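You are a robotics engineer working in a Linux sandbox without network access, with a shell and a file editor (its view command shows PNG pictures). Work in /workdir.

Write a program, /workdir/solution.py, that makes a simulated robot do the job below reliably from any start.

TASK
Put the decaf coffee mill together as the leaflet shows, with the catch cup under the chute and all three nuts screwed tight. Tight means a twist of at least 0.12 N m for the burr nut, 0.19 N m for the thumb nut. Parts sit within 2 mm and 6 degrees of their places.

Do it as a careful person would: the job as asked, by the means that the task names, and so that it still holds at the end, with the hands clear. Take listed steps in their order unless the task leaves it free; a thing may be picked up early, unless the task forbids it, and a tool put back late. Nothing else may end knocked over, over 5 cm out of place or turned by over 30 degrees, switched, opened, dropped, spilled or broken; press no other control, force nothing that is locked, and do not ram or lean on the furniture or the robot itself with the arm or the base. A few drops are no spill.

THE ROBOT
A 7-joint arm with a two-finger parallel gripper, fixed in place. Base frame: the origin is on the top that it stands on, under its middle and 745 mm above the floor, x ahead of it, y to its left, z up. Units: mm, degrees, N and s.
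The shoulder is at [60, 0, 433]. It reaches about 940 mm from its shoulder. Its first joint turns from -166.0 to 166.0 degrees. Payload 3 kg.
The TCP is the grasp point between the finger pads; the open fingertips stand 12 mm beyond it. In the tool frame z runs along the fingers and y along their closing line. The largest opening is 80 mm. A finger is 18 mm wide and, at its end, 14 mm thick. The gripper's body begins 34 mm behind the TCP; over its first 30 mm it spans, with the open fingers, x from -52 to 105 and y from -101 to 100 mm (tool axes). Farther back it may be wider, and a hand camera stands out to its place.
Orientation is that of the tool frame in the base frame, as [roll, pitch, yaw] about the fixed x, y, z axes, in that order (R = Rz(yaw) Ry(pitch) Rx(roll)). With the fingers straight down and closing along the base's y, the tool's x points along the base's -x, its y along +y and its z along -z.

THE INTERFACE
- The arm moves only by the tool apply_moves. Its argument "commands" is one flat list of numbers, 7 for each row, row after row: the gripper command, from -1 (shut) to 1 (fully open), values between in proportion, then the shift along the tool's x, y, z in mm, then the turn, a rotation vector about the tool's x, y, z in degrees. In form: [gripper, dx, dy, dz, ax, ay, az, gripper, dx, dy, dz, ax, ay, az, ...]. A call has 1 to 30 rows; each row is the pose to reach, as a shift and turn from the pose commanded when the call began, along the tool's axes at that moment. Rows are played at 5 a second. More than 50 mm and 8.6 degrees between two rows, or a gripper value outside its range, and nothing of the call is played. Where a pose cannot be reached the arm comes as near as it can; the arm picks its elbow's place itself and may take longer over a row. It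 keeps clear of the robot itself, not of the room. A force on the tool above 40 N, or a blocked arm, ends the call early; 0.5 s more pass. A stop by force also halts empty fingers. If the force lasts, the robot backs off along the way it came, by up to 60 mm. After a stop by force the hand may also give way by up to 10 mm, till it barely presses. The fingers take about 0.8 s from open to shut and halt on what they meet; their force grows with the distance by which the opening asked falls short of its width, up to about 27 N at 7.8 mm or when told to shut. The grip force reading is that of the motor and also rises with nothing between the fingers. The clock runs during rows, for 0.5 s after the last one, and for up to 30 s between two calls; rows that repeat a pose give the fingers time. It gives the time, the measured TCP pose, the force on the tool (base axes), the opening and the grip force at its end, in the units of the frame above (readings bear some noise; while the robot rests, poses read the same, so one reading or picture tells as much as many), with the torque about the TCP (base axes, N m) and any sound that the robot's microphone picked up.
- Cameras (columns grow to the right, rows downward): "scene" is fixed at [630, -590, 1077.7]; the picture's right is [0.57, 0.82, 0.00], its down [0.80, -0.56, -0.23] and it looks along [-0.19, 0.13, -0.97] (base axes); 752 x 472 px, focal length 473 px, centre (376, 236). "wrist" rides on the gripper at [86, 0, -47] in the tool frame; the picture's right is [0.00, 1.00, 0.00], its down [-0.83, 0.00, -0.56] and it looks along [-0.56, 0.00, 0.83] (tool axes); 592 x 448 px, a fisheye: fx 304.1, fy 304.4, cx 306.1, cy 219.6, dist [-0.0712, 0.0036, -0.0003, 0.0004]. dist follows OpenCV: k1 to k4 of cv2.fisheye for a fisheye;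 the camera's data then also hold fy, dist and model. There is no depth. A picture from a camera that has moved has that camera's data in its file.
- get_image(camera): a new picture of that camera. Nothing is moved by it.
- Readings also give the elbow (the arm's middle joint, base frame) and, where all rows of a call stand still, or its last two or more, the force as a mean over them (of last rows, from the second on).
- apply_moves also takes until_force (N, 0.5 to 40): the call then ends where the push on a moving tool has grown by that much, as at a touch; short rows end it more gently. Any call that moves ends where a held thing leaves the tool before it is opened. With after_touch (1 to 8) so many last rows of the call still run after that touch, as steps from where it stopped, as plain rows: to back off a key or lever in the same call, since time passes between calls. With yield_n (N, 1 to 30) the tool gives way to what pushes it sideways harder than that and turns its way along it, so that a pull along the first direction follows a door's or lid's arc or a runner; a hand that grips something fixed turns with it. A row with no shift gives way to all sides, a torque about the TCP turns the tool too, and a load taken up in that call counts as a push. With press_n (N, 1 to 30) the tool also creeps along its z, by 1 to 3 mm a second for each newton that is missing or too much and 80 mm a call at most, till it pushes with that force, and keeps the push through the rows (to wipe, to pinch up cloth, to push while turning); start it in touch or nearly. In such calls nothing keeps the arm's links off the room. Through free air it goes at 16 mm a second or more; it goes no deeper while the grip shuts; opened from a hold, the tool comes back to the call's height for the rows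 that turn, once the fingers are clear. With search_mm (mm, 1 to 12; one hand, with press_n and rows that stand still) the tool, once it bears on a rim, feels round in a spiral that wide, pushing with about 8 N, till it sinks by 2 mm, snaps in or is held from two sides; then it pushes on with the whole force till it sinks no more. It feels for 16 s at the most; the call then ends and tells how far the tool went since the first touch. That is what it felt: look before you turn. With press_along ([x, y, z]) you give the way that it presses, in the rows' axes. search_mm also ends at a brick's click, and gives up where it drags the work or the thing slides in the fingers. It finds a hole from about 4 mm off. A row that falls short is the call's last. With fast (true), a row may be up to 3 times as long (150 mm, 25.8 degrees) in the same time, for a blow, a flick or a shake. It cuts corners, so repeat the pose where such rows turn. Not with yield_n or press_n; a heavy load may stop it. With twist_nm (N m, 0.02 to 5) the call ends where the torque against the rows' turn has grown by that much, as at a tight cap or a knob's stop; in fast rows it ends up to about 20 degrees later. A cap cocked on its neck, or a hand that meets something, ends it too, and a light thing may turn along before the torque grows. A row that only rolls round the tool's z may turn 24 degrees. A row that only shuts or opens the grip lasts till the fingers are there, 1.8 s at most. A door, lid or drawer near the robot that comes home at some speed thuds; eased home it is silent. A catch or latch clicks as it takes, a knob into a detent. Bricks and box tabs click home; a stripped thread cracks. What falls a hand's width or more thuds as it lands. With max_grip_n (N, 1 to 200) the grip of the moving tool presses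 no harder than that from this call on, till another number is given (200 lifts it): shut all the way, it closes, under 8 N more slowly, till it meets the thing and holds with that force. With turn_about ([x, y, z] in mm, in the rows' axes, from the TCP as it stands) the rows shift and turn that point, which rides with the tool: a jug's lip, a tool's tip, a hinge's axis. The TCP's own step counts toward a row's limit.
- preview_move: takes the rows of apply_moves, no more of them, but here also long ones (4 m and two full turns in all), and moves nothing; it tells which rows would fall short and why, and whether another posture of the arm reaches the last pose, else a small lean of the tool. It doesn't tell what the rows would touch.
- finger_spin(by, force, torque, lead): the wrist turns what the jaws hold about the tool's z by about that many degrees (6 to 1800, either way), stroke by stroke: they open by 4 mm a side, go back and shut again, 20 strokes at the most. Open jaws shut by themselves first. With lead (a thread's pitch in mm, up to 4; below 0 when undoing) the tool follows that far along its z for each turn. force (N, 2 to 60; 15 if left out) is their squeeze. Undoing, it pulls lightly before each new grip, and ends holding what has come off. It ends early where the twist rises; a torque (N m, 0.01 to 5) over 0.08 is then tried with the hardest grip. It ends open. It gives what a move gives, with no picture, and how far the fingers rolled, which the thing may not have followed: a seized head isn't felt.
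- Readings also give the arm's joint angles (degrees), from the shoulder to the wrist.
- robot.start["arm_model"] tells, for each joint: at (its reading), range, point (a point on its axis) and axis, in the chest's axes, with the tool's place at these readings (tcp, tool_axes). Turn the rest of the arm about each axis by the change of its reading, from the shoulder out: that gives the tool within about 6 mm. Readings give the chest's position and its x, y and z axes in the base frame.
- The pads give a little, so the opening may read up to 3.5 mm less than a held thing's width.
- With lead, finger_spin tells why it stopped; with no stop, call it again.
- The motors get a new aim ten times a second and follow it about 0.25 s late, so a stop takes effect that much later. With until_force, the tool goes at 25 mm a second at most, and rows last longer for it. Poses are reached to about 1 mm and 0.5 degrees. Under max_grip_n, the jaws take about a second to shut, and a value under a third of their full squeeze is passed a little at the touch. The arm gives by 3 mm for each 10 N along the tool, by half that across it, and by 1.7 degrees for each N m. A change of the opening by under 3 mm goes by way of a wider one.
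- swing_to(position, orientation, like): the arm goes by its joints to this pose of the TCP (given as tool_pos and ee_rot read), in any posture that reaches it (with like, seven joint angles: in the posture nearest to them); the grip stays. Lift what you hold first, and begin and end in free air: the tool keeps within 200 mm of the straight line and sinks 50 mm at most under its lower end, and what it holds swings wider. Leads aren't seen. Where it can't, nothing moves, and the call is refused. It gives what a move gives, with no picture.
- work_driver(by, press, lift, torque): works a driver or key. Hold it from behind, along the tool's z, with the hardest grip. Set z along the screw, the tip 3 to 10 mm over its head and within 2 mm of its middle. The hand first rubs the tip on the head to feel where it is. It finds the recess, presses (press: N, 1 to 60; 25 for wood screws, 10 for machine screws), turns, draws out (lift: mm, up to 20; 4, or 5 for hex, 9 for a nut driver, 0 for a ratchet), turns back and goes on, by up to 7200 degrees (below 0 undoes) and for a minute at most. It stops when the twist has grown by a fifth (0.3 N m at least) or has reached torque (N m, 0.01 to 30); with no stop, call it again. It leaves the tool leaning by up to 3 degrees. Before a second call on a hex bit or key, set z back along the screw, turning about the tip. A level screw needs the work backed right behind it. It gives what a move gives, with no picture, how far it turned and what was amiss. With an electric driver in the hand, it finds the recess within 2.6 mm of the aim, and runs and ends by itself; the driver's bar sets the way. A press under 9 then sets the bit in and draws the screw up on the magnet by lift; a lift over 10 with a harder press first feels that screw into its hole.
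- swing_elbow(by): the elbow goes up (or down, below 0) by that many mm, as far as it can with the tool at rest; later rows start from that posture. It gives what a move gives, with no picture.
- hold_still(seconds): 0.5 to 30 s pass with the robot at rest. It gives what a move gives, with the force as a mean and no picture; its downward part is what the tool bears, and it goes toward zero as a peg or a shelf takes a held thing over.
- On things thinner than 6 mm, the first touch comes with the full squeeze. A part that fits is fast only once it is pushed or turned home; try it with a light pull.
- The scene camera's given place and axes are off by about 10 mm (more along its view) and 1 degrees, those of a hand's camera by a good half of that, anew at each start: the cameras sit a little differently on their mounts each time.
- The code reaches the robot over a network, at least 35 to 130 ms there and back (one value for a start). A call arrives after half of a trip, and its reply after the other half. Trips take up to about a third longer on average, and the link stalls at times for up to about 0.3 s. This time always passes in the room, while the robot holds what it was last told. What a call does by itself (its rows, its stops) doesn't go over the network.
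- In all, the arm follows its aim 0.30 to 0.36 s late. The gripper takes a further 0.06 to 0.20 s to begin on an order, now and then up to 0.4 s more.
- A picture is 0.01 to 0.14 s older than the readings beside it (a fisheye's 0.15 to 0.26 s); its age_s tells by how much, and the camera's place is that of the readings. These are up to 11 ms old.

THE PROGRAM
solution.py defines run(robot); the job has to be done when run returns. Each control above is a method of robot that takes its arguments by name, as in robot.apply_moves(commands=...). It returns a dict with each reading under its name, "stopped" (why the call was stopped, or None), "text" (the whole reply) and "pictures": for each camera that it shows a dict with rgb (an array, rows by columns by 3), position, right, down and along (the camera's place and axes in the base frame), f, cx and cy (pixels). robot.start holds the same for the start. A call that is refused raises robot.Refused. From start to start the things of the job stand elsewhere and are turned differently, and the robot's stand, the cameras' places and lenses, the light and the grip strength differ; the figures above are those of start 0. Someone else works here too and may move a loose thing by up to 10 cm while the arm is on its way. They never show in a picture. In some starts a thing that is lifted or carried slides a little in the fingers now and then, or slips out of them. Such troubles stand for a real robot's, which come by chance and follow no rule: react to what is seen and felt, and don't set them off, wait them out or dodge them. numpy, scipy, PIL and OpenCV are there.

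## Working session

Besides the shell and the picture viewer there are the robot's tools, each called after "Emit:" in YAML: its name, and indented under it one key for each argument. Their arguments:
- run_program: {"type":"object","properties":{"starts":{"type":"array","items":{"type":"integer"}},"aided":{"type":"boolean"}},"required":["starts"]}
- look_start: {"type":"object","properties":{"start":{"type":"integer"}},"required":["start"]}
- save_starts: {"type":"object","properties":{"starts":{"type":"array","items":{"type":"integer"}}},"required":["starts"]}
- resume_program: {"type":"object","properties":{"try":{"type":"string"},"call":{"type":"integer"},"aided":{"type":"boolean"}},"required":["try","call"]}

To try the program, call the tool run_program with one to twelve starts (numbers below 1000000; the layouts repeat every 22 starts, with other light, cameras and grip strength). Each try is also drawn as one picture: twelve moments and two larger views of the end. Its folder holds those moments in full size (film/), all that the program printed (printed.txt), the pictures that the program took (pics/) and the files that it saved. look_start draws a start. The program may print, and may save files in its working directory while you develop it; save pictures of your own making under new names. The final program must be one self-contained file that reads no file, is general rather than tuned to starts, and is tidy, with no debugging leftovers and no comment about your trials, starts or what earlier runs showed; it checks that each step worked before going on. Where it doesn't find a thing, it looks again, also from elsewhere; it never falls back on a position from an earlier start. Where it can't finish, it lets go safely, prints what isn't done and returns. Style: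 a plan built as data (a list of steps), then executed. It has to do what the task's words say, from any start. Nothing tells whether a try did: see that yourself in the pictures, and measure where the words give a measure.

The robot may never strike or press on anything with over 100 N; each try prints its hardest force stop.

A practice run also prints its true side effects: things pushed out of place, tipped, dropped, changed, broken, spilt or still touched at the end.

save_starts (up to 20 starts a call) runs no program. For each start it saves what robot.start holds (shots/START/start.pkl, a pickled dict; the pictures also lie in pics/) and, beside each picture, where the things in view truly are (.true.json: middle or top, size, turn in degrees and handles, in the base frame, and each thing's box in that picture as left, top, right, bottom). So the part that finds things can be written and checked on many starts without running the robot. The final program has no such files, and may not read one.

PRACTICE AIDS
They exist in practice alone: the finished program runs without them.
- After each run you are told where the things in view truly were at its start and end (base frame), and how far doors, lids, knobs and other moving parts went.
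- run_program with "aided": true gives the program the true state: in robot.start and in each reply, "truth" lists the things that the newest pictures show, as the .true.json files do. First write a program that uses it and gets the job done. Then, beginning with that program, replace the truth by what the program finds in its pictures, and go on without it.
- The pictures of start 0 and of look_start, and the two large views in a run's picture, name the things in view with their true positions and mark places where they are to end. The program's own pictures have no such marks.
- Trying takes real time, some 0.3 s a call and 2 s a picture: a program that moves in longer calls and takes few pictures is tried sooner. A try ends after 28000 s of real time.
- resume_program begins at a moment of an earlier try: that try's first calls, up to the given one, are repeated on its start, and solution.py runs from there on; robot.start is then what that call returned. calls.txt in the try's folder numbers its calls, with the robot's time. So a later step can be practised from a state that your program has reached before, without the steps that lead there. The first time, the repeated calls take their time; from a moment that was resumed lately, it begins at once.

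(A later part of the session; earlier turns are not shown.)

```bash
cd /workdir && ls && ls src dev && wc -l src/* && ls runs | tail -12
```

```text
dev
pics
runs
shots
solution.py
src
start0
v
versions
dev:
build.py
data.py
ed.py
f1.py
f2.py
f3.py
f4.py
f5.py
f6.py
g1.py
g2.py
g3.py
g4.py
g5.py
g6.py
g7.py
g8.py
g9.py
h_known.py
h_log.py
h_low.py
h_prep.py
h_quick.py
h_survey.py
h_trace.py
h_x1.py
h_x2.py
h_x3.py
i1.py
i2.py
i3.py
lf.sh
lg.sh
lint.py
m1.py
m2.py
m3.py
m4.py
m5.py
m6.py
m7.py
m8.py
meas.py
mill.py
mini.py
n1.py
n2.py
n3.py
n4.py
n5.py
p1.py
p2.py
p3.py
p4.py
r1.py
r2.py
r3.py
r4.py
r5.py
r6.py
r7.py
r8.py
r9.py
s1.py
t1.py
t2.py
t3.py
tile.py
u1.py

src:
a_geometry.py
b_models.py
c_parts.py
d_sight.py
e_find.py
f_arm.py
g_cell.py
h_grasp.py
i_hands.py
j_plan.py
   301 src/a_geometry.py
    59 src/b_models.py
    76 src/c_parts.py
   299 src/d_sight.py
   230 src/e_find.py
   223 src/f_arm.py
   365 src/g_cell.py
   348 src/h_grasp.py
   323 src/i_hands.py
    51 src/j_plan.py
  2275 total
029_start130
029_start131
030_start129
031_start129
032_start129
033_start129
034_start129
035_start129
036_start129
037_start129
038_start128
038_start84
```

```bash
cd /workdir && cat src/h_grasp.py
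```

```text
# ---------------------------------------------------------------------------------------------
# Choosing how to take a part
# ---------------------------------------------------------------------------------------------

YAWS = [turn(Z, yaw) for yaw in range(0, 360, 30)]
LEANS = [turn(X, 180) @ turn(Y, lean) for lean in range(-25, 51, 5)]


@dataclass(eq=False)
class Hold:
    """A way to hold a part: the tool's pose in the part's frame."""
    tool: np.ndarray
    width: float
    lean: float
    coaxial: bool
    cost: float


@dataclass
class Access:
    """How the hand gets to a part: its poses from the grip outward, and the posture at the last."""
    way: np.ndarray
    joints: np.ndarray
    opening: float
    held: np.ndarray         # the part's pose in the shut hand
    cost: float


def pad_contact(tool, band):
    """The length along which the pads touch the band."""
    line = into(tool, np.arange(band.low + 0.25, band.high, 0.5)[:, None] * Z)
    return 0.5 * np.sum((np.abs(line[:, 0]) <= 9) & (np.abs(line[:, 2] - 3) <= 9))


@functools.cache
def holds(kind):
    """All ways to hold a part; the firmer, the cheaper."""
    found, bulk = [], [Body(kind.solids + list(kind.extras))]
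    for rank, band in enumerate(kind.bands):
        span = band.high - band.low
        leans = around(90 if kind.reversible else 180, 15 if len(band.spins) > 1 else 5)
        asides = around(7, 3.5) if band.width < 30 else [0]
        heights = np.arange(band.low - 7.5, band.high + 8, np.clip(span // 3 / 2, 1.5, 4))
        for spin, shift, lean, aside, height in itertools.product(band.spins, band.shifts, leans, asides, heights):
            tool = pose((0.93 * aside, 0, height)) @ turn(X, 180) @ turn(Y, lean) @ pose(-3 * Z)
            contact = pad_contact(tool, band)
            tool = pose(shift * X) @ turn(Z, spin) @ tool
            if contact >= min(4.5, span):
                cost = (8 / min(contact, 15) + np.hypot(height - kind.balance, 2 * shift) / 80 + (aside / 7) ** 2
                        + abs(lean) / 200 + rank)
                found.append(Hold(tool, band.width, lean, not lean and not aside, cost))
    return [hold for hold in found + end_holds(kind)
            if clearance(bulk, hold.tool, *hand_balls(hold.width + 3, 4), 1) > 0.3]


def end_holds(kind):
    """The ways to hold a round part that lies on its side by its two ends."""
    if kind.keyed or kind.height > 70:
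        return []
    radius = min(norm(kind.skin[np.abs(kind.skin[:, 2] - end) < 0.1, :2]).max() for end in (0, kind.height))
    return [Hold(pose(kind.middle) @ turn(X, side) @ pose((0, 0, depth - radius)), round(kind.height), 90, False, cost)
            for side in (-90, 90) for depth, cost in ((3, 3), (0, 3.3), (-3, 3.6))]


def likenesses(part):
    """The poses at which the part would be the same as it is."""
    kind = part.kind
    if not kind.keyed and 3 < part.tilt < 177:
        part = part.turned(turn(Z, bearing(part.frame[2])))
    return np.array([part.frame @ pose(kind.middle) @ turn(X, flip) @ turn(Z, spin) @ pose(-kind.middle)
                     for spin in range(0, 360, kind.period if kind.keyed else 15)
                     for flip in ((0, 180) if kind.reversible else (0,))])


def awkwardness(tools):
    """Grows as the fingers point less straight down, and as they close less level."""
    slant, roll = angle_between(tools[..., :3, 2], -Z), np.abs(angle_between(tools[..., :3, 1], Z) - 90)
    return np.where((slant < 62) & (roll < 30), (slant / 45) ** 2 + (roll / 25) ** 2, np.inf)


class Planner:
    """Finds holds for a part, and straight ways of access that are free and within the arm's reach."""

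    def __init__(self, workplace, part, obstacles=None):
        self.workplace, self.kinematics, self.part = workplace, workplace.kinematics, part
        self.obstacles = obstacles or workplace.obstacles([part])
        self.frames = likenesses(part)

    def pick(self, hold, limit=np.inf):
        """The best access for taking the part. From the mill it has to rise over the posts."""
        bottom = lowest(self.frames[:1], self.part.kind.hull)[0]
        return self.access(self.frames, hold, max(POST_TOP + 10 - bottom, 45) if bottom > 100 else 45, True, limit)

    def access(self, frames, hold, rise, picking, limit=np.inf):
        """The best access for that hold, with the part at any of the frames."""
        tools = frames @ hold.tool
        points, radii = hand_balls(hold.width + 5, 12)
        costs = awkwardness(tools)
        keep = np.flatnonzero((costs < limit) & (lowest(tools, points) > 1))
        keep = [k for k in keep if clearance(self.obstacles, tools[k], points, radii, 1) > 0]
        if not keep:
            return None
        frames, tools, best = frames[keep], tools[keep], None
        joints, reached = self.kinematics.solve(tools)
        costs = costs[keep] + self.kinematics.strain(joints) + self.workplace.failures(joints)
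        for k in sorted(np.flatnonzero(reached), key=costs.__getitem__):
            if costs[k] >= limit:
                break
            ways = [Z] + [-tools[k, :3, 2]] * int(picking and tools[k, 2, 2] > -0.99)
            for (way, detour), play in itertools.product(zip(ways, (0, 0.3)), (16, 7) if picking else (9, 5)):
                found = self.approach(self.part if picking else Part(self.part.kind, frames[k]), tools[k], joints[k],
                                      rise * way, min(hold.width + play, 80))
                if found is not None:
                    found.cost += costs[k] + detour + 0.5 * (play < 8)
                    if found.cost < limit:
                        best, limit = found, found.cost
                    break
        return best

    def approach(self, part, tool, joints, way, opening):
        """The access along that way, if it is free."""
        balls = hand_balls(opening, 4)
        if clearance(self.obstacles, tool, *balls, 1) < 0.3:
            return None
        shifts = np.array([pose(share * way) for share in np.linspace(0, 1, int(norm(way) / 9) + 2)])
        beside = [body for body in self.obstacles if body is not self.workplace.room and body.solids is not BOARD]
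        room = clearance(beside, shifts @ tool, *balls, 10)
        if room < 0.3 or clearance([part], shifts[1:] @ tool, *balls, 1) < 0.3:
            return None
        if part is self.part and (clearance(beside, shifts[-1] @ tool, *balls, 10) < 6
                                  or clearance(beside, shifts[1:] @ part.frame, part.kind.skin, 0, 1) < -1.5):
            return None
        postures, reached = self.kinematics.refine(shifts[[0, -1]] @ tool, joints)
        if (not reached.all() or np.ptp(postures, axis=0).max() > 40
                or self.workplace.arm_gap(postures, self.obstacles) < 3
                or room < 4 and clearance(beside, shifts @ tool, hand_skin(3), 0, 3) < 3):
            return None
        return Access(shifts @ tool, postures[1], opening, inverse(tool) @ part.frame, 0.8 * (1 - room / 10) ** 2)

    def cheapest(self, options):
        """The best of the options, each a hold with the frames at which the part may be put, how
        far the hand rises there and what that costs: the hold, the access to take and that to put."""
        best, limit, picks = None, np.inf, {}
        bounds = [(awkwardness(self.frames @ hold.tool).min(), awkwardness(goals @ hold.tool).min(), hold.cost + cost)
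                  for hold, goals, _, cost in options]
        for k in np.argsort([sum(bound) for bound in bounds]):
            (hold, goals, rise, _), cost = options[k], bounds[k][2]
            if sum(bounds[k]) >= limit:
                break
            if hold not in picks:
                picks[hold] = self.pick(hold, limit - hold.cost)
            pick = picks[hold]
            put = pick and self.access(goals, hold, rise, False, limit - cost - pick.cost)
            if put:
                best, limit = (hold, pick, put), cost + pick.cost + put.cost - 0.15
            limit -= 0.01
        return best

    def likely_holds(self):
        return [hold for hold in holds(self.part.kind) if awkwardness(self.frames @ hold.tool).min() < np.inf]

    def within_reach(self):
        return any(self.pick(hold, 3.5) for hold in sorted(self.likely_holds(), key=lambda hold: hold.cost))

    def direct(self, seat, rise, screwed):
        """How to take the part straight to its seat. A nut needs room for the hand to turn there."""
        goals = likenesses(seat)
        usable = [hold for hold in self.likely_holds() if abs(hold.lean) <= 60 and (hold.coaxial or not screwed)]
        if screwed:
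            usable = [hold for hold in usable
                      if clearance(self.obstacles, goals @ hold.tool, *hand_balls(hold.width + 15, 4), 2) > 1]
        return self.cheapest([(hold, goals, rise, 0) for hold in usable])

    def parking_places(self):
        """Poses at the three roomiest places on the board."""
        others = [body for body in self.workplace.screens([self.part]) if body.solids is not BOARD]
        local = lattice(around(300, 20), around(100, 20), [0]).reshape(-1, 3)
        places = carry(self.workplace.board, local + BOARD_MIDDLE + BOARD_TOP * Z)
        room = np.minimum([clearance(others, pose(place), np.array([8 * Z, 70 * Z]), 0, 110) for place in places],
                          (BOARD_HALF - np.abs(local))[:, :2].min(axis=1))
        merit = (room - np.abs(norm(places) - 540) / 8 - norm(places - self.part.middle) / 30
                 - 1e3 * (room < self.part.reach + 12))
        chosen = []
        for _ in range(3):
            place = places[merit.argmax()]
            chosen += [pose(place) @ yaw for yaw in YAWS]
            merit[norm(places - place) < 70] = -np.inf
        return np.array(chosen)

    def parkings(self, hold):
        """The options for setting the part down; the more upright it ends, the cheaper."""
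        kind, options = self.part.kind, []
        for leaning in LEANS:
            frame = leaning @ inverse(hold.tool)
            tilt = angle_between(frame[:3, 2], Z)
            rest = kind.comes_to_rest(tilt)
            if abs(tilt - rest) < (22 if 90 in kind.rests else 65):
                frame = pose(-carry(frame, kind.middle) * (1, 1, 0) - lowest(frame[None], kind.hull) * Z) @ frame
                wrong = min(rest, 180 - rest) if kind.reversible else rest
                options.append((hold, self.parking_places @ frame, 45, wrong / 4 + abs(tilt - rest) / 4))
        return sorted(options, key=lambda option: option[3])

    def by_parking(self):
        """How to take the part to where it can be taken better."""
        return self.cheapest([option for hold in self.likely_holds() for option in self.parkings(hold)[:3]])

    def parking(self):
        """The access for setting the part down as the hand holds it now, or None."""
        arm = self.workplace.arm
        hold = Hold(inverse(self.part.frame) @ arm.tool, round(arm.opening + 1), 0, False, 0)
        return first(self.access(frames, hold, rise, False) for _, frames, rise, _ in self.parkings(hold))


class Nook:
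    """Searches for a way to take a part out of a tight spot. The hand may come askew and off centre:
    the fingers push the part into their hold as they shut."""

    CELL, FAR = 3, 30

    def __init__(self, workplace, part, obstacles, least):
        self.workplace, self.part, self.obstacles, self.least = workplace, part, obstacles, least
        round_from_above = not part.kind.keyed and not 20 < part.tilt < 160
        # The play of the hand's skew, roll and lean and of its shifts aside, up and ahead, and their prices.
        self.play = np.array([45, 15, 3, 26, 1, 0.27 * part.kind.bands[0].width * round_from_above])
        self.prices = np.array([2 * (not round_from_above), 3, 0, 2.5, 0, 4])
        self.random = workplace.random
        self.corner = part.middle * (1, 1, 0) - (240, 240, 6)
        self.distances = np.full((161, 161, 113), self.FAR, np.float32)
        for body in obstacles:
            for solid in body.solids:
                self.enter(body, solid)
        frames = likenesses(part)
        grips = [(hold, tool) for hold in holds(part.kind)
                 for tool in (frames @ hold.tool)[awkwardness(frames @ hold.tool) < np.inf]]
        if not grips:
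            raise Trouble(f"the {part.kind.name} offers no hold")
        self.holds, tools = zip(*grips)
        self.tools, self.costs = np.array(tools), np.array([hold.cost for hold in self.holds])
        self.kinship = KDTree((self.tools[:, :3] * (20, 60, 20, 1)).reshape(-1, 12))

    def enter(self, body, solid):
        """Enters a solid in the grid of distances."""
        cells = (carry(body.frame, skin([solid], solid.reach / 4)) - self.corner) / self.CELL
        low, high = np.clip([cells.min(axis=0) - 11, cells.max(axis=0) + 12], 0, self.distances.shape).astype(int)
        for row in range(low[0], high[0]) if np.all(high > low) else ():
            slab = self.distances[row, low[1]:high[1], low[2]:high[2]]
            points = self.corner + self.CELL * lattice([row], *map(np.arange, low[1:], high[1:])).reshape(-1, 3)
            np.minimum(slab, solid.distance(into(body.frame, points)).reshape(slab.shape), out=slab)

    def distance(self, frames, points):
        cells = (points @ frames[:, :3, :3].transpose(0, 2, 1) + frames[:, None, :3, 3] - self.corner) / self.CELL
        return ndimage.map_coordinates(self.distances, np.moveaxis(cells, -1, 0), order=1, mode="nearest").min(axis=1)

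    def hand_gaps(self, tools, openings, step):
        """How much room the hand has at each pose. The fingers need less than its body."""
        finger = skin(fingers(0)[:3], max(step / 2, 4)) + np.reshape(openings, (-1, 1, 1)) / 2 * Y
        tips = self.distance(tools, np.concatenate([finger, finger * (1, -1, 1)], axis=1))
        return np.minimum(self.distance(tools, hand_skin(step)), np.minimum(4 * tips - 1, tips + 11))

    def arm_gaps(self, joints, reached):
        return np.array([self.workplace.arm_gap(posture, self.obstacles) + 2.5 if good else -self.FAR
                         for posture, good in zip(joints, reached)])

    def grips(self, picks, play):
        """For holds with some play: the tool's poses, the openings and where the part is pushed to."""
        tools, (skew, roll, lean, aside, up, ahead) = self.tools[picks], (play * self.play).T[..., None]
        pads, closing = tools[:, :3, 3] + 6 * tools[:, :3, 2], tools[:, :3, 1]
        push = motions(skew * Z, pads, 0) @ motions(0 * pads, pads, aside * closing * (1, 1, 0))
        shifts = up * Z + ahead * tools[:, 2:3, 2] ** 2 * tools[:, :3, 0]
        tools = push @ motions(roll * np.cross(closing, Z) + lean * closing, pads, shifts) @ tools
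        local = (carry(self.part.frame, self.part.kind.hull) - tools[:, None, :3, 3]) @ tools[:, :3, :3]
        openings = 5 + 2 * np.max(np.abs(local[..., 1]) * (np.abs(local[..., 0]) < 13) * (local[..., 2] < 16), axis=1)
        return tools, np.maximum(openings, [self.holds[k].width + 5 for k in picks]), push @ self.part.frame

    def rate(self, picks, play, step):
        tools, openings, pushed = self.grips(picks, play)
        return np.min([self.hand_gaps(tools, openings, step), np.where(openings > 80, 78 - openings, 11),
                       self.hand_gaps(tools, [self.holds[k].width for k in picks], 60) + 3,
                       10 * self.distance(pose(1.5 * Z) @ pushed, self.part.kind.hull) + 11], axis=0)

    def best_grips(self):
        """Breeds holds with play toward the most room, and returns the best of them."""
        picks = self.random.integers(len(self.tools), size=60000)
        play = self.random.uniform(-1, 1, (len(picks), 6)) * self.random.choice((0.2, 1), (len(picks), 6))
        for spread in (0.3, 0.2, 0.15, 0.12, 0.1, 0.08, 0.06, 0.05, 0.04, 0.03, 0):
            for step, count in ((50, 1500), (12, 200), (3, 200)):
                batches = np.array_split(np.arange(len(picks)), 20)
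                gaps = np.concatenate([self.rate(picks[batch], play[batch], step) for batch in batches])
                keep = self.fittest(picks, play, gaps, count)
                picks, play, gaps = picks[keep], play[keep], gaps[keep]
            joints, reached = self.workplace.kinematics.solve(self.grips(picks, play)[0])
            gaps = np.minimum(gaps, self.arm_gaps(joints, reached & (self.workplace.failures(joints) < 7)))
            keep = self.fittest(picks, play, gaps, 40)
            if not spread:
                return [(picks[[k]], play[[k]], gaps[k]) for k in keep if gaps[k] > self.least]
            akin = self.kinship.query(self.kinship.data[picks[keep]], 40)[1].T.ravel()
            picks, play = np.r_[np.tile(picks[keep], 20), akin % len(self.tools)], np.tile(play[keep], (60, 1))
            play[len(keep):] += self.random.normal(0, spread, play[len(keep):].shape) * (0.4, 1, 2, 0.6, 2, 2)
            play = np.clip(play, -1, 1)

    def fittest(self, picks, play, gaps, count):
        costs = 3 * self.costs[picks] + np.abs(play) @ self.prices - gaps - 4 * np.minimum(gaps - 4.5, 0)
        return np.argsort(costs)[:count]

    def step_out(self, tool, joints, opening, held):
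        """The best small step upward: the gap, the tool's pose and the posture after it."""
        astride = clearance([self.part], tool, *hand_balls(opening, 4), 9) < 8
        closing, best = tool[:3, 1], np.array([Z, 0 * Z])
        for spread in (0.8, 0.3):
            trials = best + self.random.normal(0, spread, (300, 2, 3)) * np.linspace(0, 1.5, 300)[:, None, None]
            shifts, turns = trials.transpose(1, 0, 2)
            shifts[:, 2] = np.maximum(shifts[:, 2], 0.5)
            if astride:
                shifts, turns = shifts - np.outer(shifts @ closing, closing), turns[:, :1] * closing
            tools = motions(1.2 * turns, tool[:3, 3], 7 * unit(shifts)) @ tool
            merits = 2 * unit(shifts)[:, 2] - 0.3 * norm(turns)
            load = 5 * self.distance(tools @ held, self.part.kind.hull) + 3
            keep = np.argsort(-merits - np.minimum(self.hand_gaps(tools, opening, 12), load))[:25]
            postures, reached = self.workplace.kinematics.refine(tools[keep], joints)
            gaps = np.min([self.hand_gaps(tools[keep], opening, 3), load[keep], self.arm_gaps(postures, reached)], 0)
            k = np.argmax(gaps + merits[keep])
            best = trials[keep[k]]
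        return gaps[k], tools[keep[k]], postures[k]

    def way_out(self, tool, opening, held):
        """Small steps from the tool's pose out into free air, and the posture there."""
        way, joints = [tool], self.workplace.kinematics.solve(tool)[0][0]
        while len(way) < 30:
            gap, tool, joints = self.step_out(tool, joints, opening, held)
            if gap < self.least:
                break
            way.append(tool)
            if gap > 23 and len(way) > 6:
                return np.array(way), joints
        return None

    def access(self):
        """A hold with its access, or None."""
        for picks, play, gap in self.best_grips()[::4]:
            (tool,), (opening,), _ = self.grips(picks, play)
            held = inverse(self.tools[picks[0]]) @ self.part.frame
            out = self.way_out(tool, opening, held)
            if out is not None:
                return self.holds[picks[0]], Access(*out, opening, held, -gap)
        return None
```

```bash
cd /workdir && cat src/i_hands.py src/j_plan.py
```

```text
# ---------------------------------------------------------------------------------------------
# Handling the parts
# ---------------------------------------------------------------------------------------------

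class Assembler:
    """Carries out the steps, and checks each by touch and sight."""

    ATTEMPTS = 14
    HOVER = 18           # the height over its entry at which a part is looked at
    THINNEST = 10        # no part is held with less of an opening
    SQUEEZE, TOUCH, PUSH, PULL = 26, 5, 8, 14        # N
    TWIST_RESERVE, MOST_TWIST = 0.08, 0.8            # N m
    PITCH = 1.25                                     # mm a turn

    def __init__(self, robot):
        self.workplace = Workplace(robot)
        self.arm, self.finder = self.workplace.arm, Finder(self.workplace)
        self.lift = None         # the way along which the latest part was lifted

    def seat(self, step):
        return Part(step.kind, self.workplace.mill @ pose(step.seat))

    def holding(self):
        lost = self.arm.opening < self.THINNEST or "left the tool" in self.arm.stopped
        return self.workplace.load is not None and not lost

    def prepare(self, plan):
        """Finds the parts, and fetches out those that the growing mill would shut in."""
        workplace, finder = self.workplace, self.finder

        @functools.cache
        def shut_in(part):
            earlier = itertools.takewhile(lambda step: step.kind is not part.kind, plan)
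            obstacles = workplace.obstacles(workplace.loose) + [self.seat(step) for step in earlier]
            return not Planner(workplace, part, obstacles).within_reach()

        finder.take_stock()
        for _ in range(self.ATTEMPTS):
            finder.recover()
            part = first(filter(shut_in, reversed(workplace.loose)))
            if part is None:
                break
            with self.attempt():
                self.rearrange(finder.examine(part))

    def carry_out(self, step):
        workplace, finder, part = self.workplace, self.finder, None
        workplace.tried.clear()
        for _ in range(self.ATTEMPTS):
            part, seat = part or finder.find(step.kind), self.seat(step)
            finder.last_seen, fastened = None, not step.twist
            way = Planner(workplace, part).direct(seat, step.entry - step.seat[2] + self.HOVER, step.twist > 0)
            with self.attempt():
                if way is None:
                    self.rearrange(part)
                elif step.twist and norm(part.middle - seat.middle) < step.thread + 2:
                    self.take(part, *way[:2], screwed_on=True)
                    self.set_down()
                else:
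                    self.take(part, *way[:2])
                    self.put_on(step, way[2])
                    fastened = True
            part = None
            if finder.last_seen is not None and norm((finder.last_seen - seat.middle)[:2]) < 30:
                part = self.look_at_seat(step, [workplace.view()])
            if part and fastened and self.sits(part, step):
                workplace.built.append(self.seat(step))
                finder.last_seen = None
                return
            workplace.loose[:0] = filter(None, [part])
        raise Trouble(f"the {step.kind.name} could not be put on")

    @contextlib.contextmanager
    def attempt(self):
        """After a trouble in it, the hand is emptied so that the work can go on."""
        try:
            yield
        except Trouble as trouble:
            print("Trouble:", trouble)
            self.empty_hand()
            self.workplace.follow_mill()

    def rearrange(self, part, clear_way=True):
        """Sets the part down where it can be taken better, or else a neighbour that is in the way."""
        workplace = self.workplace
        if part is None:
            return
        way = Planner(workplace, part).by_parking() or Nook(workplace, part, workplace.obstacles([part]), 3).access()
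        if way is None:
            way = Nook(workplace, part, workplace.obstacles(workplace.loose), 0).access()
            if way is None:
                raise Trouble(f"the {part.kind.name} can't be taken")
            gaps = {other: clearance([other], way[1].way, *hand_balls(way[1].opening, 4), 30)
                    for other in workplace.loose if other is not part}
            gaps = {other: min(gap, workplace.arm_gap(way[1].joints, [other])) for other, gap in gaps.items()}
            if min(gaps.values(), default=0) < 0:
                if not clear_way:
                    raise Trouble(f"the {part.kind.name} is hemmed in")
                self.rearrange(self.finder.examine(min(gaps, key=gaps.get)), False)
                return
        self.take(part, *way[:2], slack=80)
        self.set_down()

    def take(self, part, hold, pick, slack=3.5, screwed_on=False):
        """Grips and lifts the part. The grip may be wider or narrower than planned by `slack`."""
        workplace, arm, name = self.workplace, self.arm, part.kind.name
        workplace.tried.append(pick.joints)
        arm.grip(pick.opening)
        workplace.travel(pick.way[-1], pick.joints)
        if len(pick.way) > 7:
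            self.reach_in(pick.way[6:], name)
        way = pose(self.last_look(part)) @ pick.way
        self.reach_in(way, name)
        arm.grip(0, self.SQUEEZE)
        if abs(arm.opening - hold.width + 1) > slack or not self.THINNEST < arm.opening < pick.opening - 1:
            arm.grip(pick.opening)
            self.back_out(way)
            raise Trouble(f"the fingers missed the {name}")
        workplace.loose.remove(part)
        workplace.load = Part(part.kind, nudge(offset(arm.tool, way[0]) * (1, 0, 1, 0, 1, 0)) @ pick.held)
        if screwed_on:
            self.unscrew()
            way = np.array([pose(up * Z) @ arm.aim for up in range(0, 40, 8)])
        self.lift = way
        arm.follow(way[1:], until_force=self.PULL)
        if arm.stopped and self.holding():
            self.let_go(pick.opening)
            self.back_out(way)
            raise Trouble(f"the {name} did not come along")
        self.look_in_hand()

    def last_look(self, part):
        """How far the part seems shifted from close by. Nothing can be told if it is hidden from there."""
        view, screens = self.workplace.view(), self.workplace.screens([part])
        if view.shows(carry(part.frame, part.kind.skin), screens).mean() < 0.5:
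            return np.zeros(3)
        seen = part.fitted([view], screens=screens, stiffness=(30, 30, 1e5, 1e5, 1e5, 30))
        if seen.score < FAINT:
            raise Trouble(f"the {part.kind.name} is no longer where it was")
        return seen.middle - part.middle

    def reach_in(self, way, name):
        """Follows the way to its first pose, and backs out if the hand meets something before that."""
        arm = self.arm
        arm.follow(way[norm(way[:, :3, 3] - arm.tool[:3, 3]).argmin()::-1], until_force=self.TOUCH)
        if arm.stopped and norm(offset(arm.tool, way[0])[:3]) > 2:
            self.back_out(way)
            raise Trouble(f"the hand met something on its way to the {name}")

    def back_out(self, way):
        self.arm.follow(way[norm(way[:, :3, 3] - self.arm.tool[:3, 3]).argmin():])

    def look_in_hand(self):
        """Finds how the part sits in the fingers now. Returns the picture."""
        workplace, kind = self.workplace, self.workplace.load.kind
        view = workplace.view()
        if not self.holding():
            raise Trouble(f"the {kind.name} slipped out of the fingers")
        seen = as_held(view, Part(kind, self.arm.tool @ workplace.load.frame), self.arm.tool)
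        workplace.load = Part(kind, inverse(self.arm.tool) @ seen.frame)
        return view

    def put_on(self, step, put):
        workplace, arm, name = self.workplace, self.arm, step.kind.name
        workplace.tried.append(put.joints)
        workplace.travel(put.way[-1], put.joints)
        for _ in range(3):
            view = self.look_in_hand()
            planned, load = put.way[0] @ put.held, Part(step.kind, put.way[0] @ workplace.load.frame)
            frame = min(likenesses(load), key=lambda frame: norm(offset(frame, planned)[3:]))
            held = inverse(put.way[0]) @ frame
            if angle_between(frame[:3, 2], Z) > (3 if step.twist else 8) or step.twist and abs(held[0, 3]) > 2:
                raise Trouble(f"the {name} sits askew in the fingers")
            screens = workplace.built + [Part(step.kind, arm.tool @ held)]
            place = carry(level_fit([view], MILL, workplace.mill, screens, (30, 30, 1e7)), step.seat)
            upright = planned if step.kind.keyed else aligning(frame[:3, 2], Z) @ frame
            goal = pose(place + step.thread * Z, upright[:3, :3])
            if self.let_down(goal @ inverse(held), step.entry - step.seat[2] - step.thread):
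                break
            arm.rise(put.way[-1, 2, 3] - arm.aim[2, 3])
        else:
            raise Trouble(f"the {name} does not go down to its seat")
        try:
            workplace.load, self.finder.last_seen = None, goal[:3, 3]
            if step.twist:
                self.screw(step, np.r_[place[:2], put.way[0, 2, 3]])
            else:
                arm.grip(put.opening)
        finally:
            arm.rise(put.way[-1, 2, 3] - arm.aim[2, 3])
        if step.twist:
            workplace.follow_mill()

    def let_down(self, goal, depth):
        """Lowers the tool to the goal, feeling for the way where the part bears on a rim. Tells
        whether it got there with the part."""
        arm = self.arm
        arm.line(pose((depth + 3) * Z) @ goal, 4, until_force=self.TOUCH)
        for feel in (True, True, False):
            arm.line(pose((goal[2, 3] - 4 - arm.aim[2, 3]) * Z) @ arm.aim, 2, until_force=self.TOUCH)
            if arm.tool[2, 3] - goal[2, 3] < 2.2 or not self.holding():
                return self.holding()
            if feel:
                arm.press_down(self.PUSH, search_mm=4)
                arm.rise(0.3 * max(arm.force[2], 0))
        return False

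    def screw(self, step, place):
        """Runs the nut most of the way down, and goes on stroke by stroke with the tool at that place.
        Where the nut withstands more than its twist, it is turned on as far as the pads can turn it."""
        for _ in range(2):
            self.arm.spin(180 * (step.thread / self.PITCH - 1.7), self.PITCH, step.twist + self.TWIST_RESERVE)
            if self.arm.stopped:
                raise Trouble(f"the {step.kind.name} jams on its thread")
        withstood = 0
        for _ in range(14):
            if self.stroke(place, step.twist + self.TWIST_RESERVE):
                self.stroke(place, self.MOST_TWIST)
                withstood += 1
                if withstood == 2:
                    return
        raise Trouble(f"the {step.kind.name} does not get tight")

    def stroke(self, place, twist):
        """Turns the nut between the open fingers by a quarter. Tells whether it withstood the twist."""
        arm, opening = self.arm, self.arm.asked
        upright = aligning(arm.aim[:3, 2], -Z) @ arm.aim
        arm.line(pose(place, upright[:3, :3]) @ turn(Z, np.clip(-90 - arm.joints[6], -150, 150)))
        arm.grip(0)
        arm.follow([arm.aim @ turn(Z, angle) for angle in range(3, 91, 3)], twist_nm=twist)
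        withstood = "torque grew" in arm.stopped
        arm.grip(opening)
        return withstood

    def unscrew(self):
        """Undoes the nut in the fingers until it comes off."""
        width = self.arm.opening
        for _ in range(5):
            self.arm.spin(-900, -self.PITCH, 0.5)
            if self.arm.opening < width + 2:
                break
        self.arm.grip(0, self.SQUEEZE)

    def sits(self, part, step, slack=0):
        miss = part.middle - self.seat(step).middle
        return norm(miss[:2]) < step.play + slack and abs(miss[2]) < 2 + slack and part.tilt < 4 + slack

    def look_at_seat(self, step, views):
        """The step's part as it sits at or over its seat, or None. In doubt, it looks from more sides."""
        workplace, seat = self.workplace, self.seat(step)
        shifts = np.arange(-2, step.entry - step.seat[2] + 3, 0.5)[:, None] * Z
        for last in (False, True):
            if last:
                workplace.loose.append(seat.moved(pose(shifts[-1])))
                views = views + workplace.look_round(seat.middle, 160, 3, 40, workplace.screens())
                workplace.loose.pop()
            scores = edge_score(views, seat, shifts, screens=workplace.screens()) - norm(shifts) / 500
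            seen = seat.moved(pose(shifts[scores.argmax()])).fitted(
                views, screens=workplace.screens(), stiffness=(100, 100, 3, 30, 30, 3))
            if seen.score > 0.55 and (last or self.sits(seen, step)):
                return seen
        return None

    def still_holds(self, step):
        """Looks whether the part of a finished step still sits at its place."""
        workplace, seat = self.workplace, self.seat(step)
        built = min(workplace.built, key=lambda part: norm(part.middle - seat.middle))
        views = workplace.look_round(seat.middle, 170, 2, 35, [built])
        workplace.built.remove(built)
        seen = self.look_at_seat(step, views + [workplace.view()] * (not views))
        sits = seen is not None and self.sits(seen, step, 0.8)
        (workplace.built if sits else workplace.loose).append(seat)
        return sits

    def set_down(self):
        """Sets the held part down at a roomy place on the board."""
        workplace, arm, load = self.workplace, self.arm, self.workplace.load
        put = Planner(workplace, Part(load.kind, arm.tool @ load.frame)).parking()
        if put is None:
            raise Trouble(f"there is no room to set the {load.kind.name} down")
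        workplace.tried.append(put.joints)
        workplace.travel(put.way[-1], put.joints)
        self.look_in_hand()
        arm.line(pose(15 * Z) @ put.way[0], 5, until_force=3)
        if not arm.stopped:
            arm.line(pose(-6 * Z) @ put.way[0], 1, until_force=3)
        self.let_go(put.opening)
        arm.line(put.way[-1], 5)

    def let_go(self, opening):
        workplace, arm = self.workplace, self.arm
        part = Part(workplace.load.kind, arm.tool @ workplace.load.frame)
        arm.grip(opening)
        workplace.load, self.finder.last_seen = None, part.middle
        workplace.loose.insert(0, part)

    def empty_hand(self):
        """Sets down what the hand still holds: on the board, or else where it came from or right below."""
        workplace, arm = self.workplace, self.arm
        for _ in range(3):
            arm.rest(1)
            if self.holding():
                with contextlib.suppress(Trouble):
                    self.set_down()
        if self.holding():
            way = self.lift
            if norm(offset(arm.tool, way[-1])) > 5:
                way = np.array([pose(-down * Z) @ arm.aim for down in np.linspace(arm.aim[2, 3], 0, 30)])
            arm.follow(way[::-1], until_force=3)
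            self.let_go(arm.opening + 8)
            self.back_out(way)
        elif workplace.load is not None:
            workplace.load, self.finder.last_seen = None, arm.tool[:3, 3]

    def withdraw(self):
        """Takes the hand clear of the work."""
        workplace = self.workplace
        if workplace.mill is not None:
            with contextlib.suppress(Trouble):
                self.empty_hand()
                workplace.look_at(carry(workplace.mill, (0, -40, 150)), 330, slant=30, but=workplace.screens())


# ---------------------------------------------------------------------------------------------
# The plan
# ---------------------------------------------------------------------------------------------

@dataclass
class Step:
    """One part to put on. Places and heights are in the mill's frame."""
    words: str
    kind: Kind
    seat: tuple          # where the middle of its underside belongs
    entry: float         # the height from which its underside is let down slowly
    play: float = 2      # how far aside of its seat it may be seen
    thread: float = 0    # for a nut: how far it is screwed down
    twist: float = 0     # and how tight it has to be, in N m


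PLAN = [
    Step("set the catch cup into its ring", CUP, (0, CUP_Y, 27), 30, play=1.3),
    Step("slide the sweeper wheel onto the shaft", SWEEPER, (0, 0, 126), SHAFT_TOP),
    Step("slide the cone burr onto the shaft", CONE, (0, 0, 142), SHAFT_TOP),
    Step("screw the burr nut onto the shaft", BURR_NUT, (0, 0, 162.2), SHAFT_TOP, thread=8, twist=0.12),
    Step("set the burr chamber on, its chute over the cup", CHAMBER, (0, 0, DECK_TOP), 178),
    Step("set the ring burr into the chamber", RING, (0, 0, 144), 178),
    Step("slide a spring onto the left post", SPRING, (-POST_X, 0, DECK_TOP), POST_TOP),
    Step("slide a spring onto the right post", SPRING, (POST_X, 0, DECK_TOP), POST_TOP),
    Step("slide the bridge plate onto both posts", PLATE, (0, 0, 166), POST_TOP),
    Step("screw a thumb nut onto the left post", THUMB_NUT, (-POST_X, 0, 174), POST_TOP, thread=8, twist=0.19),
    Step("screw a thumb nut onto the right post", THUMB_NUT, (POST_X, 0, 174), POST_TOP, thread=8, twist=0.19),
    Step("set the hopper into the bridge plate", HOPPER, (0, 0, 167), 188),
    Step("put the lid on the hopper", LID, (0, 0, 239), 247),
]


def run(robot):
    assembler, to_do = Assembler(robot), list(PLAN)
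    try:
        assembler.prepare(PLAN)
        for _ in range(2):
            while to_do:
                assembler.carry_out(to_do[0])
                print("Done:", to_do.pop(0).words)
            to_do = [step for step in PLAN if step.kind in (CUP, LID) and not assembler.still_holds(step)]
            if not to_do:
                break
    except Trouble as trouble:
        print("Stopped:", trouble)
    assembler.withdraw()
    for step in to_do:
        print("Not done:", step.words)
```

```bash
cd /workdir && cat src/f_arm.py src/c_parts.py
```

```text
# ---------------------------------------------------------------------------------------------
# The arm: kinematics, free space and moves
# ---------------------------------------------------------------------------------------------

class Trouble(Exception):
    """Something did not go as planned."""


class Kinematics:
    """The arm's joints as robot.start describes them. All methods take many postures at once."""

    MARGIN = np.array([4, 4, 4, 2, 4, 3, 4])         # how far the joints have to stay from their ends
    ROOM = np.array([15, 15, 15, 8, 8, 12, 18])      # and how far they like to
    FLIP = 155

    def __init__(self, start):
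        model, chest = start["arm_model"], np.array(start["chest position"])
        self.at, (self.low, self.high) = np.array(model["at"]), np.array(model["range"]).T
        self.points, self.axes = np.array(model["point"]) + chest, unit(model["axis"])
        axes = Rotation.from_matrix(np.array(model["tool_axes"]).T).as_matrix()
        self.tool = pose(model["tcp"] + chest, axes)
        elbow, wrist, axis = self.points[3], self.points[4], self.axes
        balls = [(2, self.points[2] - k * axis[2], 70) for k in (0, 100)]
        balls += [(3, elbow + k * axis[3], 68) for k in (-55, 55)]
        balls += [(4, wrist - k * axis[4], 62) for k in (384, 300, 220)]
        balls += [(4, wrist - k * axis[4] + out * axis[5], r)
                  for k, out, r in ((160, 45, 50), (80, 75, 45), (0, 75, 55))]
        balls += [(5, wrist, 58)]
        balls += [(6, carry(self.tool, (x, 0, z)), r)
                  for x, z, r in ((0, -240, 52), (0, -195, 52), (0, -145, 48), (-55, -130, 34))]
        self.ball_links, self.ball_points, self.ball_radii = map(np.array, zip(*balls))

    def links(self, joints):
        """How each link has moved from the described posture."""
        joints = np.atleast_2d(joints)
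        turns = Rotation.from_rotvec(((joints - self.at)[..., None] * self.axes).reshape(-1, 3), degrees=True)
        steps = np.tile(np.eye(4), (len(joints), 7, 1, 1))
        steps[..., :3, :3] = turns.as_matrix().reshape(-1, 7, 3, 3)
        steps[..., :3, 3] = self.points - np.einsum("njab,jb->nja", steps[..., :3, :3], self.points)
        for k in range(1, 7):
            steps[:, k] = steps[:, k - 1] @ steps[:, k]
        return steps

    def tools(self, joints):
        return self.links(joints)[:, 6] @ self.tool

    def balls(self, links):
        links = links[:, self.ball_links]
        return np.einsum("njab,jb->nja", links[..., :3, :3], self.ball_points) + links[..., :3, 3]

    def in_range(self, joints):
        return np.clip(joints, self.low + self.MARGIN, self.high - self.MARGIN)

    def seeds(self, tools, flip):
        """Rough postures for the tool poses, with the wrist straight (0) or turned over (1, -1)."""
        out = tools[:, :3, 3] - 210 * tools[:, :3, 2] - self.points[1]
        seeds = np.where(norm(out)[:, None] < 380, [0, 0, 0, 160, 0, 20, 0.0], [0, 20, 0, 115, 0, 55, 0])
        if flip:
            seeds[:] = -35 * flip, 14, 42 * flip, 149, self.FLIP * flip, -22, -150 * flip
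        yaw = np.degrees(np.arctan2(tools[:, 1, 0] + tools[:, 0, 1], tools[:, 0, 0] - tools[:, 1, 1]))
        dead = (self.low[6] + self.high[6]) / 2 - 180
        seeds[:, 0] += bearing(out.T)
        seeds[:, 6] = (seeds[:, 6] + bearing(out.T) + 180 - yaw - dead) % 360 + dead
        return seeds

    def mast_terms(self, links, axes, pivots):
        """How much room the forearm lacks at the camera's mast, and how the joints change that."""
        forearm = self.ball_links == 4
        balls = self.balls(links)[:, forearm]
        away = (balls - ROBOT_MAST.middle) * (1, 1, 0)
        lack = np.maximum(self.ball_radii[forearm] + 50 - norm(away), 0)
        relief = np.einsum("njba,nba->njb", np.cross(axes[:, :, None], balls[:, None] - pivots[:, :, None]), unit(away))
        return 0.6 * lack, 0.6 * relief * (lack[:, None] > 0) * (np.arange(7) <= 4)[:, None]

    def refine(self, tools, joints, rounds=6):
        """Postures near the given ones for the tool poses, and which of them reach their pose."""
        joints = self.in_range(np.broadcast_to(joints, (len(tools), 7)))
        easy = np.outer(self.FLIP * np.round(joints[:, 4] / 200), np.eye(7)[4])
        for ease in [1.0] * rounds + [0.0] * 5:
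            links = self.links(joints)
            now = links[:, 6] @ self.tool
            twist = Rotation.from_matrix(tools[:, :3, :3] @ now[:, :3, :3].transpose(0, 2, 1)).as_rotvec()
            miss = np.hstack([tools[:, :3, 3] - now[:, :3, 3], 300 * twist])
            axes = np.einsum("njab,jb->nja", links[..., :3, :3], self.axes)
            pivots = np.einsum("njab,jb->nja", links[..., :3, :3], self.points) + links[..., :3, 3]
            lack, relief = self.mast_terms(links, axes, pivots)
            terms = np.concatenate([np.cross(axes, now[:, None, :3, 3] - pivots), 300 * axes, ease * relief], 2)
            terms = np.radians(terms)
            cramped = joints - np.clip(joints, self.low + self.ROOM, self.high - self.ROOM)
            springs = ease * np.array([0, 0, 0.03, 0, 0.004, 0, 0])
            stops = ease * np.array([1, 1, 1, 4, 10, 1, 1]) / 20 * (cramped != 0)
            stuck = (1 - ease) * 100 * (np.minimum(joints - self.low, self.high - joints) < self.MARGIN + 1e-6)
            matrix = terms @ terms.transpose(0, 2, 1) + (springs + stops + stuck + 0.03)[..., None] * np.eye(7)
            pull = terms @ np.hstack([miss, lack])[..., None] - (springs * (joints - easy) + stops * cramped)[..., None]
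            step = np.linalg.solve(matrix, pull)[..., 0]
            joints = self.in_range(joints + step / np.maximum(np.abs(step).max(axis=1) / 20, 1)[:, None])
        return joints, (norm(miss) < 0.5) & (np.abs(self.elbow_lean(joints)) < 35) & (joints[:, 3] > 36)

    def solve(self, tools):
        """Postures with the elbow up for the tool poses, and which of them reach their pose. Where
        the elbow can't bend enough, close to the shoulder, the wrist turns over."""
        tools = np.asarray(tools).reshape(-1, 4, 4)
        joints, reached = self.refine(tools, self.seeds(tools, 0), 16)
        for flip in (1, -1):
            close = np.flatnonzero((joints[:, 3] > 165) | (np.abs(joints[:, 4]) > 100))
            if len(close):
                flipped, better = self.refine(tools[close], self.seeds(tools[close], flip), 10)
                better &= ~reached[close] | (self.strain(flipped) < self.strain(joints[close]))
                joints[close[better]], reached[close[better]] = flipped[better], True
        return joints, reached

    @staticmethod
    def elbow_lean(joints):
        return np.degrees(np.arcsin(np.prod(np.sin(np.radians(joints[..., 1:3])), axis=-1)))

    def strain(self, joints):
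        """Grows as a posture nears the joints' ends, leans the elbow or twists the forearm."""
        room = np.minimum(joints - self.low, self.high - joints) / (1.3 * self.ROOM)
        room[..., 3] = np.minimum(room[..., 3], (joints[..., 3] - 30) / 20)
        return (np.sum(np.maximum(1 - room, 0) ** 2, axis=-1) + (self.elbow_lean(joints) / 25) ** 2
                + (joints[..., 4] / 130) ** 2)


@functools.cache
def hand_skin(step):
    points = skin(HAND_BODY, step)
    return points[np.min([solid.distance(points) for solid in HAND_BODY], axis=0) > -0.5]


@functools.lru_cache(maxsize=64)
def hand_balls(opening, step):
    """The hand's surface as small balls, whose radius is the gap that it has to keep."""
    tips, body = skin(fingers(opening), step), hand_skin(1.5 * step + 3)
    return np.vstack([tips, body]), np.r_[np.full(len(tips), 0.8), np.full(len(body), 3.5)]


def lowest(frames, points):
    """For each frame, the height of the lowest of the points."""
    return (frames[:, 2, :3] @ points.T).min(axis=1) + frames[:, 2, 3]


def clearance(bodies, frames, points, radii, enough):
    """The least gap between the bodies and the balls, which are put at each of the frames."""
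    frames = np.asarray(frames).reshape(-1, 4, 4)
    radii = np.tile(np.broadcast_to(radii, len(points)), len(frames))
    points = (points @ frames[:, :3, :3].transpose(0, 2, 1) + frames[:, None, :3, 3]).reshape(-1, 3)
    for body in bodies:
        enough = body.clearance(points, radii, enough)
        if enough < -5:
            break
    return enough


class Arm:
    """The robot's controls, with its latest readings and the pose that it was last told to take."""

    def __init__(self, robot):
        self.robot = robot
        self.asked, self.aim, self.bias = 80, np.eye(4), np.eye(4)
        self.read(robot.start)

    def read(self, reply):
        axes = Rotation.from_euler("xyz", reply["ee_rot"], degrees=True).as_matrix()
        self.tool = self.bias @ pose(reply["tool_pos"], axes)
        self.joints = np.array(reply["joint angles"])
        self.opening, self.force = reply["gripper_width"], np.array(reply["contact_force"])
        self.stopped = reply["stopped"] or ""
        if norm(offset(self.aim, self.tool)) > 2:
            self.aim = self.tool

    def call(self, control, aim, **arguments):
        try:
            reply = getattr(self.robot, control)(**arguments)
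        except self.robot.Refused as refusal:
            raise Trouble(f"{control} was refused: {refusal}") from refusal
        self.aim = aim
        self.read(reply)

    def agree_with(self, view):
        """Rids the readings of the small shift by which they differ from the hand camera's place."""
        shift = pose(view.tool[:3, 3] - self.tool[:3, 3])
        self.bias, self.tool, self.aim = shift @ self.bias, shift @ self.tool, shift @ self.aim

    def play(self, steps, **options):
        rows = [[self.asked / 40 - 1, *step] for step in steps]
        self.call("apply_moves", self.aim @ nudge(steps[-1]), commands=np.ravel(rows).tolist(), **options)

    def line(self, goal, pace=10, **options):
        """Moves the tool straight to the goal, by about `pace` mm a row."""
        way = offset(self.aim, goal)
        count = int(np.clip(np.ceil(max(norm(way[:3]) / pace, norm(way[3:]) / 5)), 1, 30))
        self.play([way * (k + 1) / count for k in range(count)], **options)

    def follow(self, poses, **options):
        self.play([offset(self.aim, tool) for tool in poses], **options)

    def rise(self, by):
        self.line(pose(by * Z) @ self.aim)

    def swing(self, goal, joints):
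        angles = Rotation.from_matrix(goal[:3, :3]).as_euler("xyz", degrees=True)
        place = into(self.bias, goal[:3, 3])
        self.call("swing_to", goal, position=place.tolist(), orientation=angles.tolist(), like=joints.tolist())

    def press_down(self, force, **options):
        self.play([np.zeros(6)] * 5, press_n=force, press_along=(-self.tool[2, :3]).tolist(), **options)

    def spin(self, by, lead, torque):
        self.call("finger_spin", np.eye(4), by=by, lead=lead, torque=torque)
        self.asked = self.opening

    def grip(self, opening, force=200):
        self.asked = float(np.clip(opening, 0, 80))
        self.play([np.zeros(6)] * 2, max_grip_n=force)

    def rest(self, seconds):
        self.call("hold_still", self.aim, seconds=seconds)

    def picture(self, camera="wrist"):
        self.rest(0.5)
        return self.robot.get_image(camera=camera)["pictures"][camera]


@dataclass
class Band:
    """Where the pads can hold a part: how wide it is there, and between which heights."""
    width: float
    low: float
    high: float
    spins: tuple = (0,)      # the hand's turns about the part's z
    shifts: tuple = (0,)     # and its shifts along the part's x


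@dataclass(eq=False)
class Kind:
    """A kind of part. Its frame has the origin in the middle of its underside, and z up."""
    name: str
    solids: list
    bands: list              # the best one first
    balance: float           # the height of its centre of mass
    warm: bool = False       # brass, wood or red, as against steel or black
    clarity: float = 0.71    # the share of its outline that shows as edges in plain sight
    period: int = 0          # the turn about z after which it looks the same; 0 if it is round
    keyed: bool = False      # whether that turn matters at its place
    reversible: bool = False
    extras: tuple = ()       # solids that the fingers keep out of, but that have no outline

    def __post_init__(self):
        self.skin = skin(self.solids, 4)
        self.hull = self.skin[ConvexHull(self.skin).vertices]
        self.hull = self.hull if len(self.hull) > 8 else skin(self.solids, 7)
        self.height = self.skin[:, 2].max()
        self.middle = self.height / 2 * Z
        self.reach = norm(self.skin - self.middle).max()
        ups = heading(np.arange(181))[:, [1, 2, 0]]
        self.poise = np.max((self.balance * Z - self.skin) @ ups.T, axis=0)
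        self.rests = sorted({self.comes_to_rest(tilt) for tilt in range(0, 181, 15)})

    def comes_to_rest(self, tilt):
        """The tilt at which it ends when it is let go at the given one on level ground."""
        tilt = int(round(tilt))
        while True:
            near = np.arange(max(tilt - 3, 0), min(tilt + 4, 181))
            lowest = int(near[self.poise[near].argmin()])
            if lowest == tilt:
                return tilt
            tilt = lowest


def lathe(*profile):
    return [Round(profile)]


CUP = Kind("catch cup", lathe((0, 0), (26.1, 0), (26.1, 62), (24.6, 62), (24.6, 2), (0, 2)), [Band(52, 0, 62)], 26)
SWEEPER = Kind("sweeper wheel", lathe((4.6, 0), (21, 0), (21, 3.5), (9, 3.5), (9, 15.7), (4.6, 15.7)),
               [Band(18, 8, 16), Band(42, 0, 3.5)], 4.5, warm=True, extras=(tube(9, 20.5, 3, 8),))
CONE = Kind("cone burr", lathe((4.5, 0), (14.8, 0), (14.8, 6.5), (9.4, 20), (4.5, 20)), [Band(29.6, 0, 6.5)], 8.5)
BURR_NUT = Kind("burr nut", lathe((4.5, 0), (11, 0), (11, 12.8), (8, 15.9), (0, 15.9), (0, 15.4), (4.5, 15.4)),
                [Band(22, 0, 12.8)], 8, clarity=0.64)
CHAMBER = Kind("burr chamber",
               [tube(24.2, 29, 0, 31.9), Prism([(-64, 3), (-27, 3), (-27, 22), (-54, 18), (-64, 10)], 9.5)],
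               [Band(58, 0, 32, spins=tuple(range(0, 360, 15)))], 14.5, period=360, keyed=True)
RING = Kind("ring burr", lathe((17.5, 0), (22.6, 0), (22.6, 8), (27, 8), (27, 21.9), (16.8, 21.9)),
            [Band(54, 8, 22)], 12.5)
SPRING = Kind("spring", [Coil(6.5, 0.9, 46, 10)], [Band(14.8, 0, 46)], 23, clarity=0.42, period=360, reversible=True)
PLATE = Kind("bridge plate",
             [Box((-58, -28, 0), (58, 28, 7.8), holes=[(0, 0, 18), (-POST_X, 0, 4.8), (POST_X, 0, 4.8)])],
             [Band(56, 0, 8, shifts=(0, 14, -14, 30, -30, 46, -46)),
              Band(42.4, 0, 8, spins=(90,), shifts=(36.8, -36.8))],
             4, warm=True, clarity=0.8, period=180, keyed=True, reversible=True)
THUMB_NUT = Kind("thumb nut", lathe((4.6, 0), (7.6, 0), (7.6, 4), (12.85, 4), (12.85, 14), (4.6, 14)),
                 [Band(25.7, 4, 14)], 8.3, warm=True, clarity=0.75)
HOPPER = Kind("hopper", lathe((0, 0), (17, 0), (17, 6.7), (20.8, 6.7), (20.8, 22.2), (30, 42.6), (30, 78.9),
                              (27.5, 78.9), (0, 1)), [Band(60, 43, 79), Band(41.6, 7, 22)], 40, clarity=0.62)
LID = Kind("hopper lid", lathe((0, 0), (26, 0), (26, 7), (30, 7), (30, 11), (28.6, 12.9), (8.8, 12.9), (8.8, 29.1),
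                               (6.8, 31), (0, 31)), [Band(17.6, 13, 29), Band(60, 7, 11)], 8.7, warm=True)
STOCK = [CUP, SWEEPER, CONE, BURR_NUT, CHAMBER, RING, SPRING, SPRING, PLATE, THUMB_NUT, THUMB_NUT, HOPPER, LID]
```

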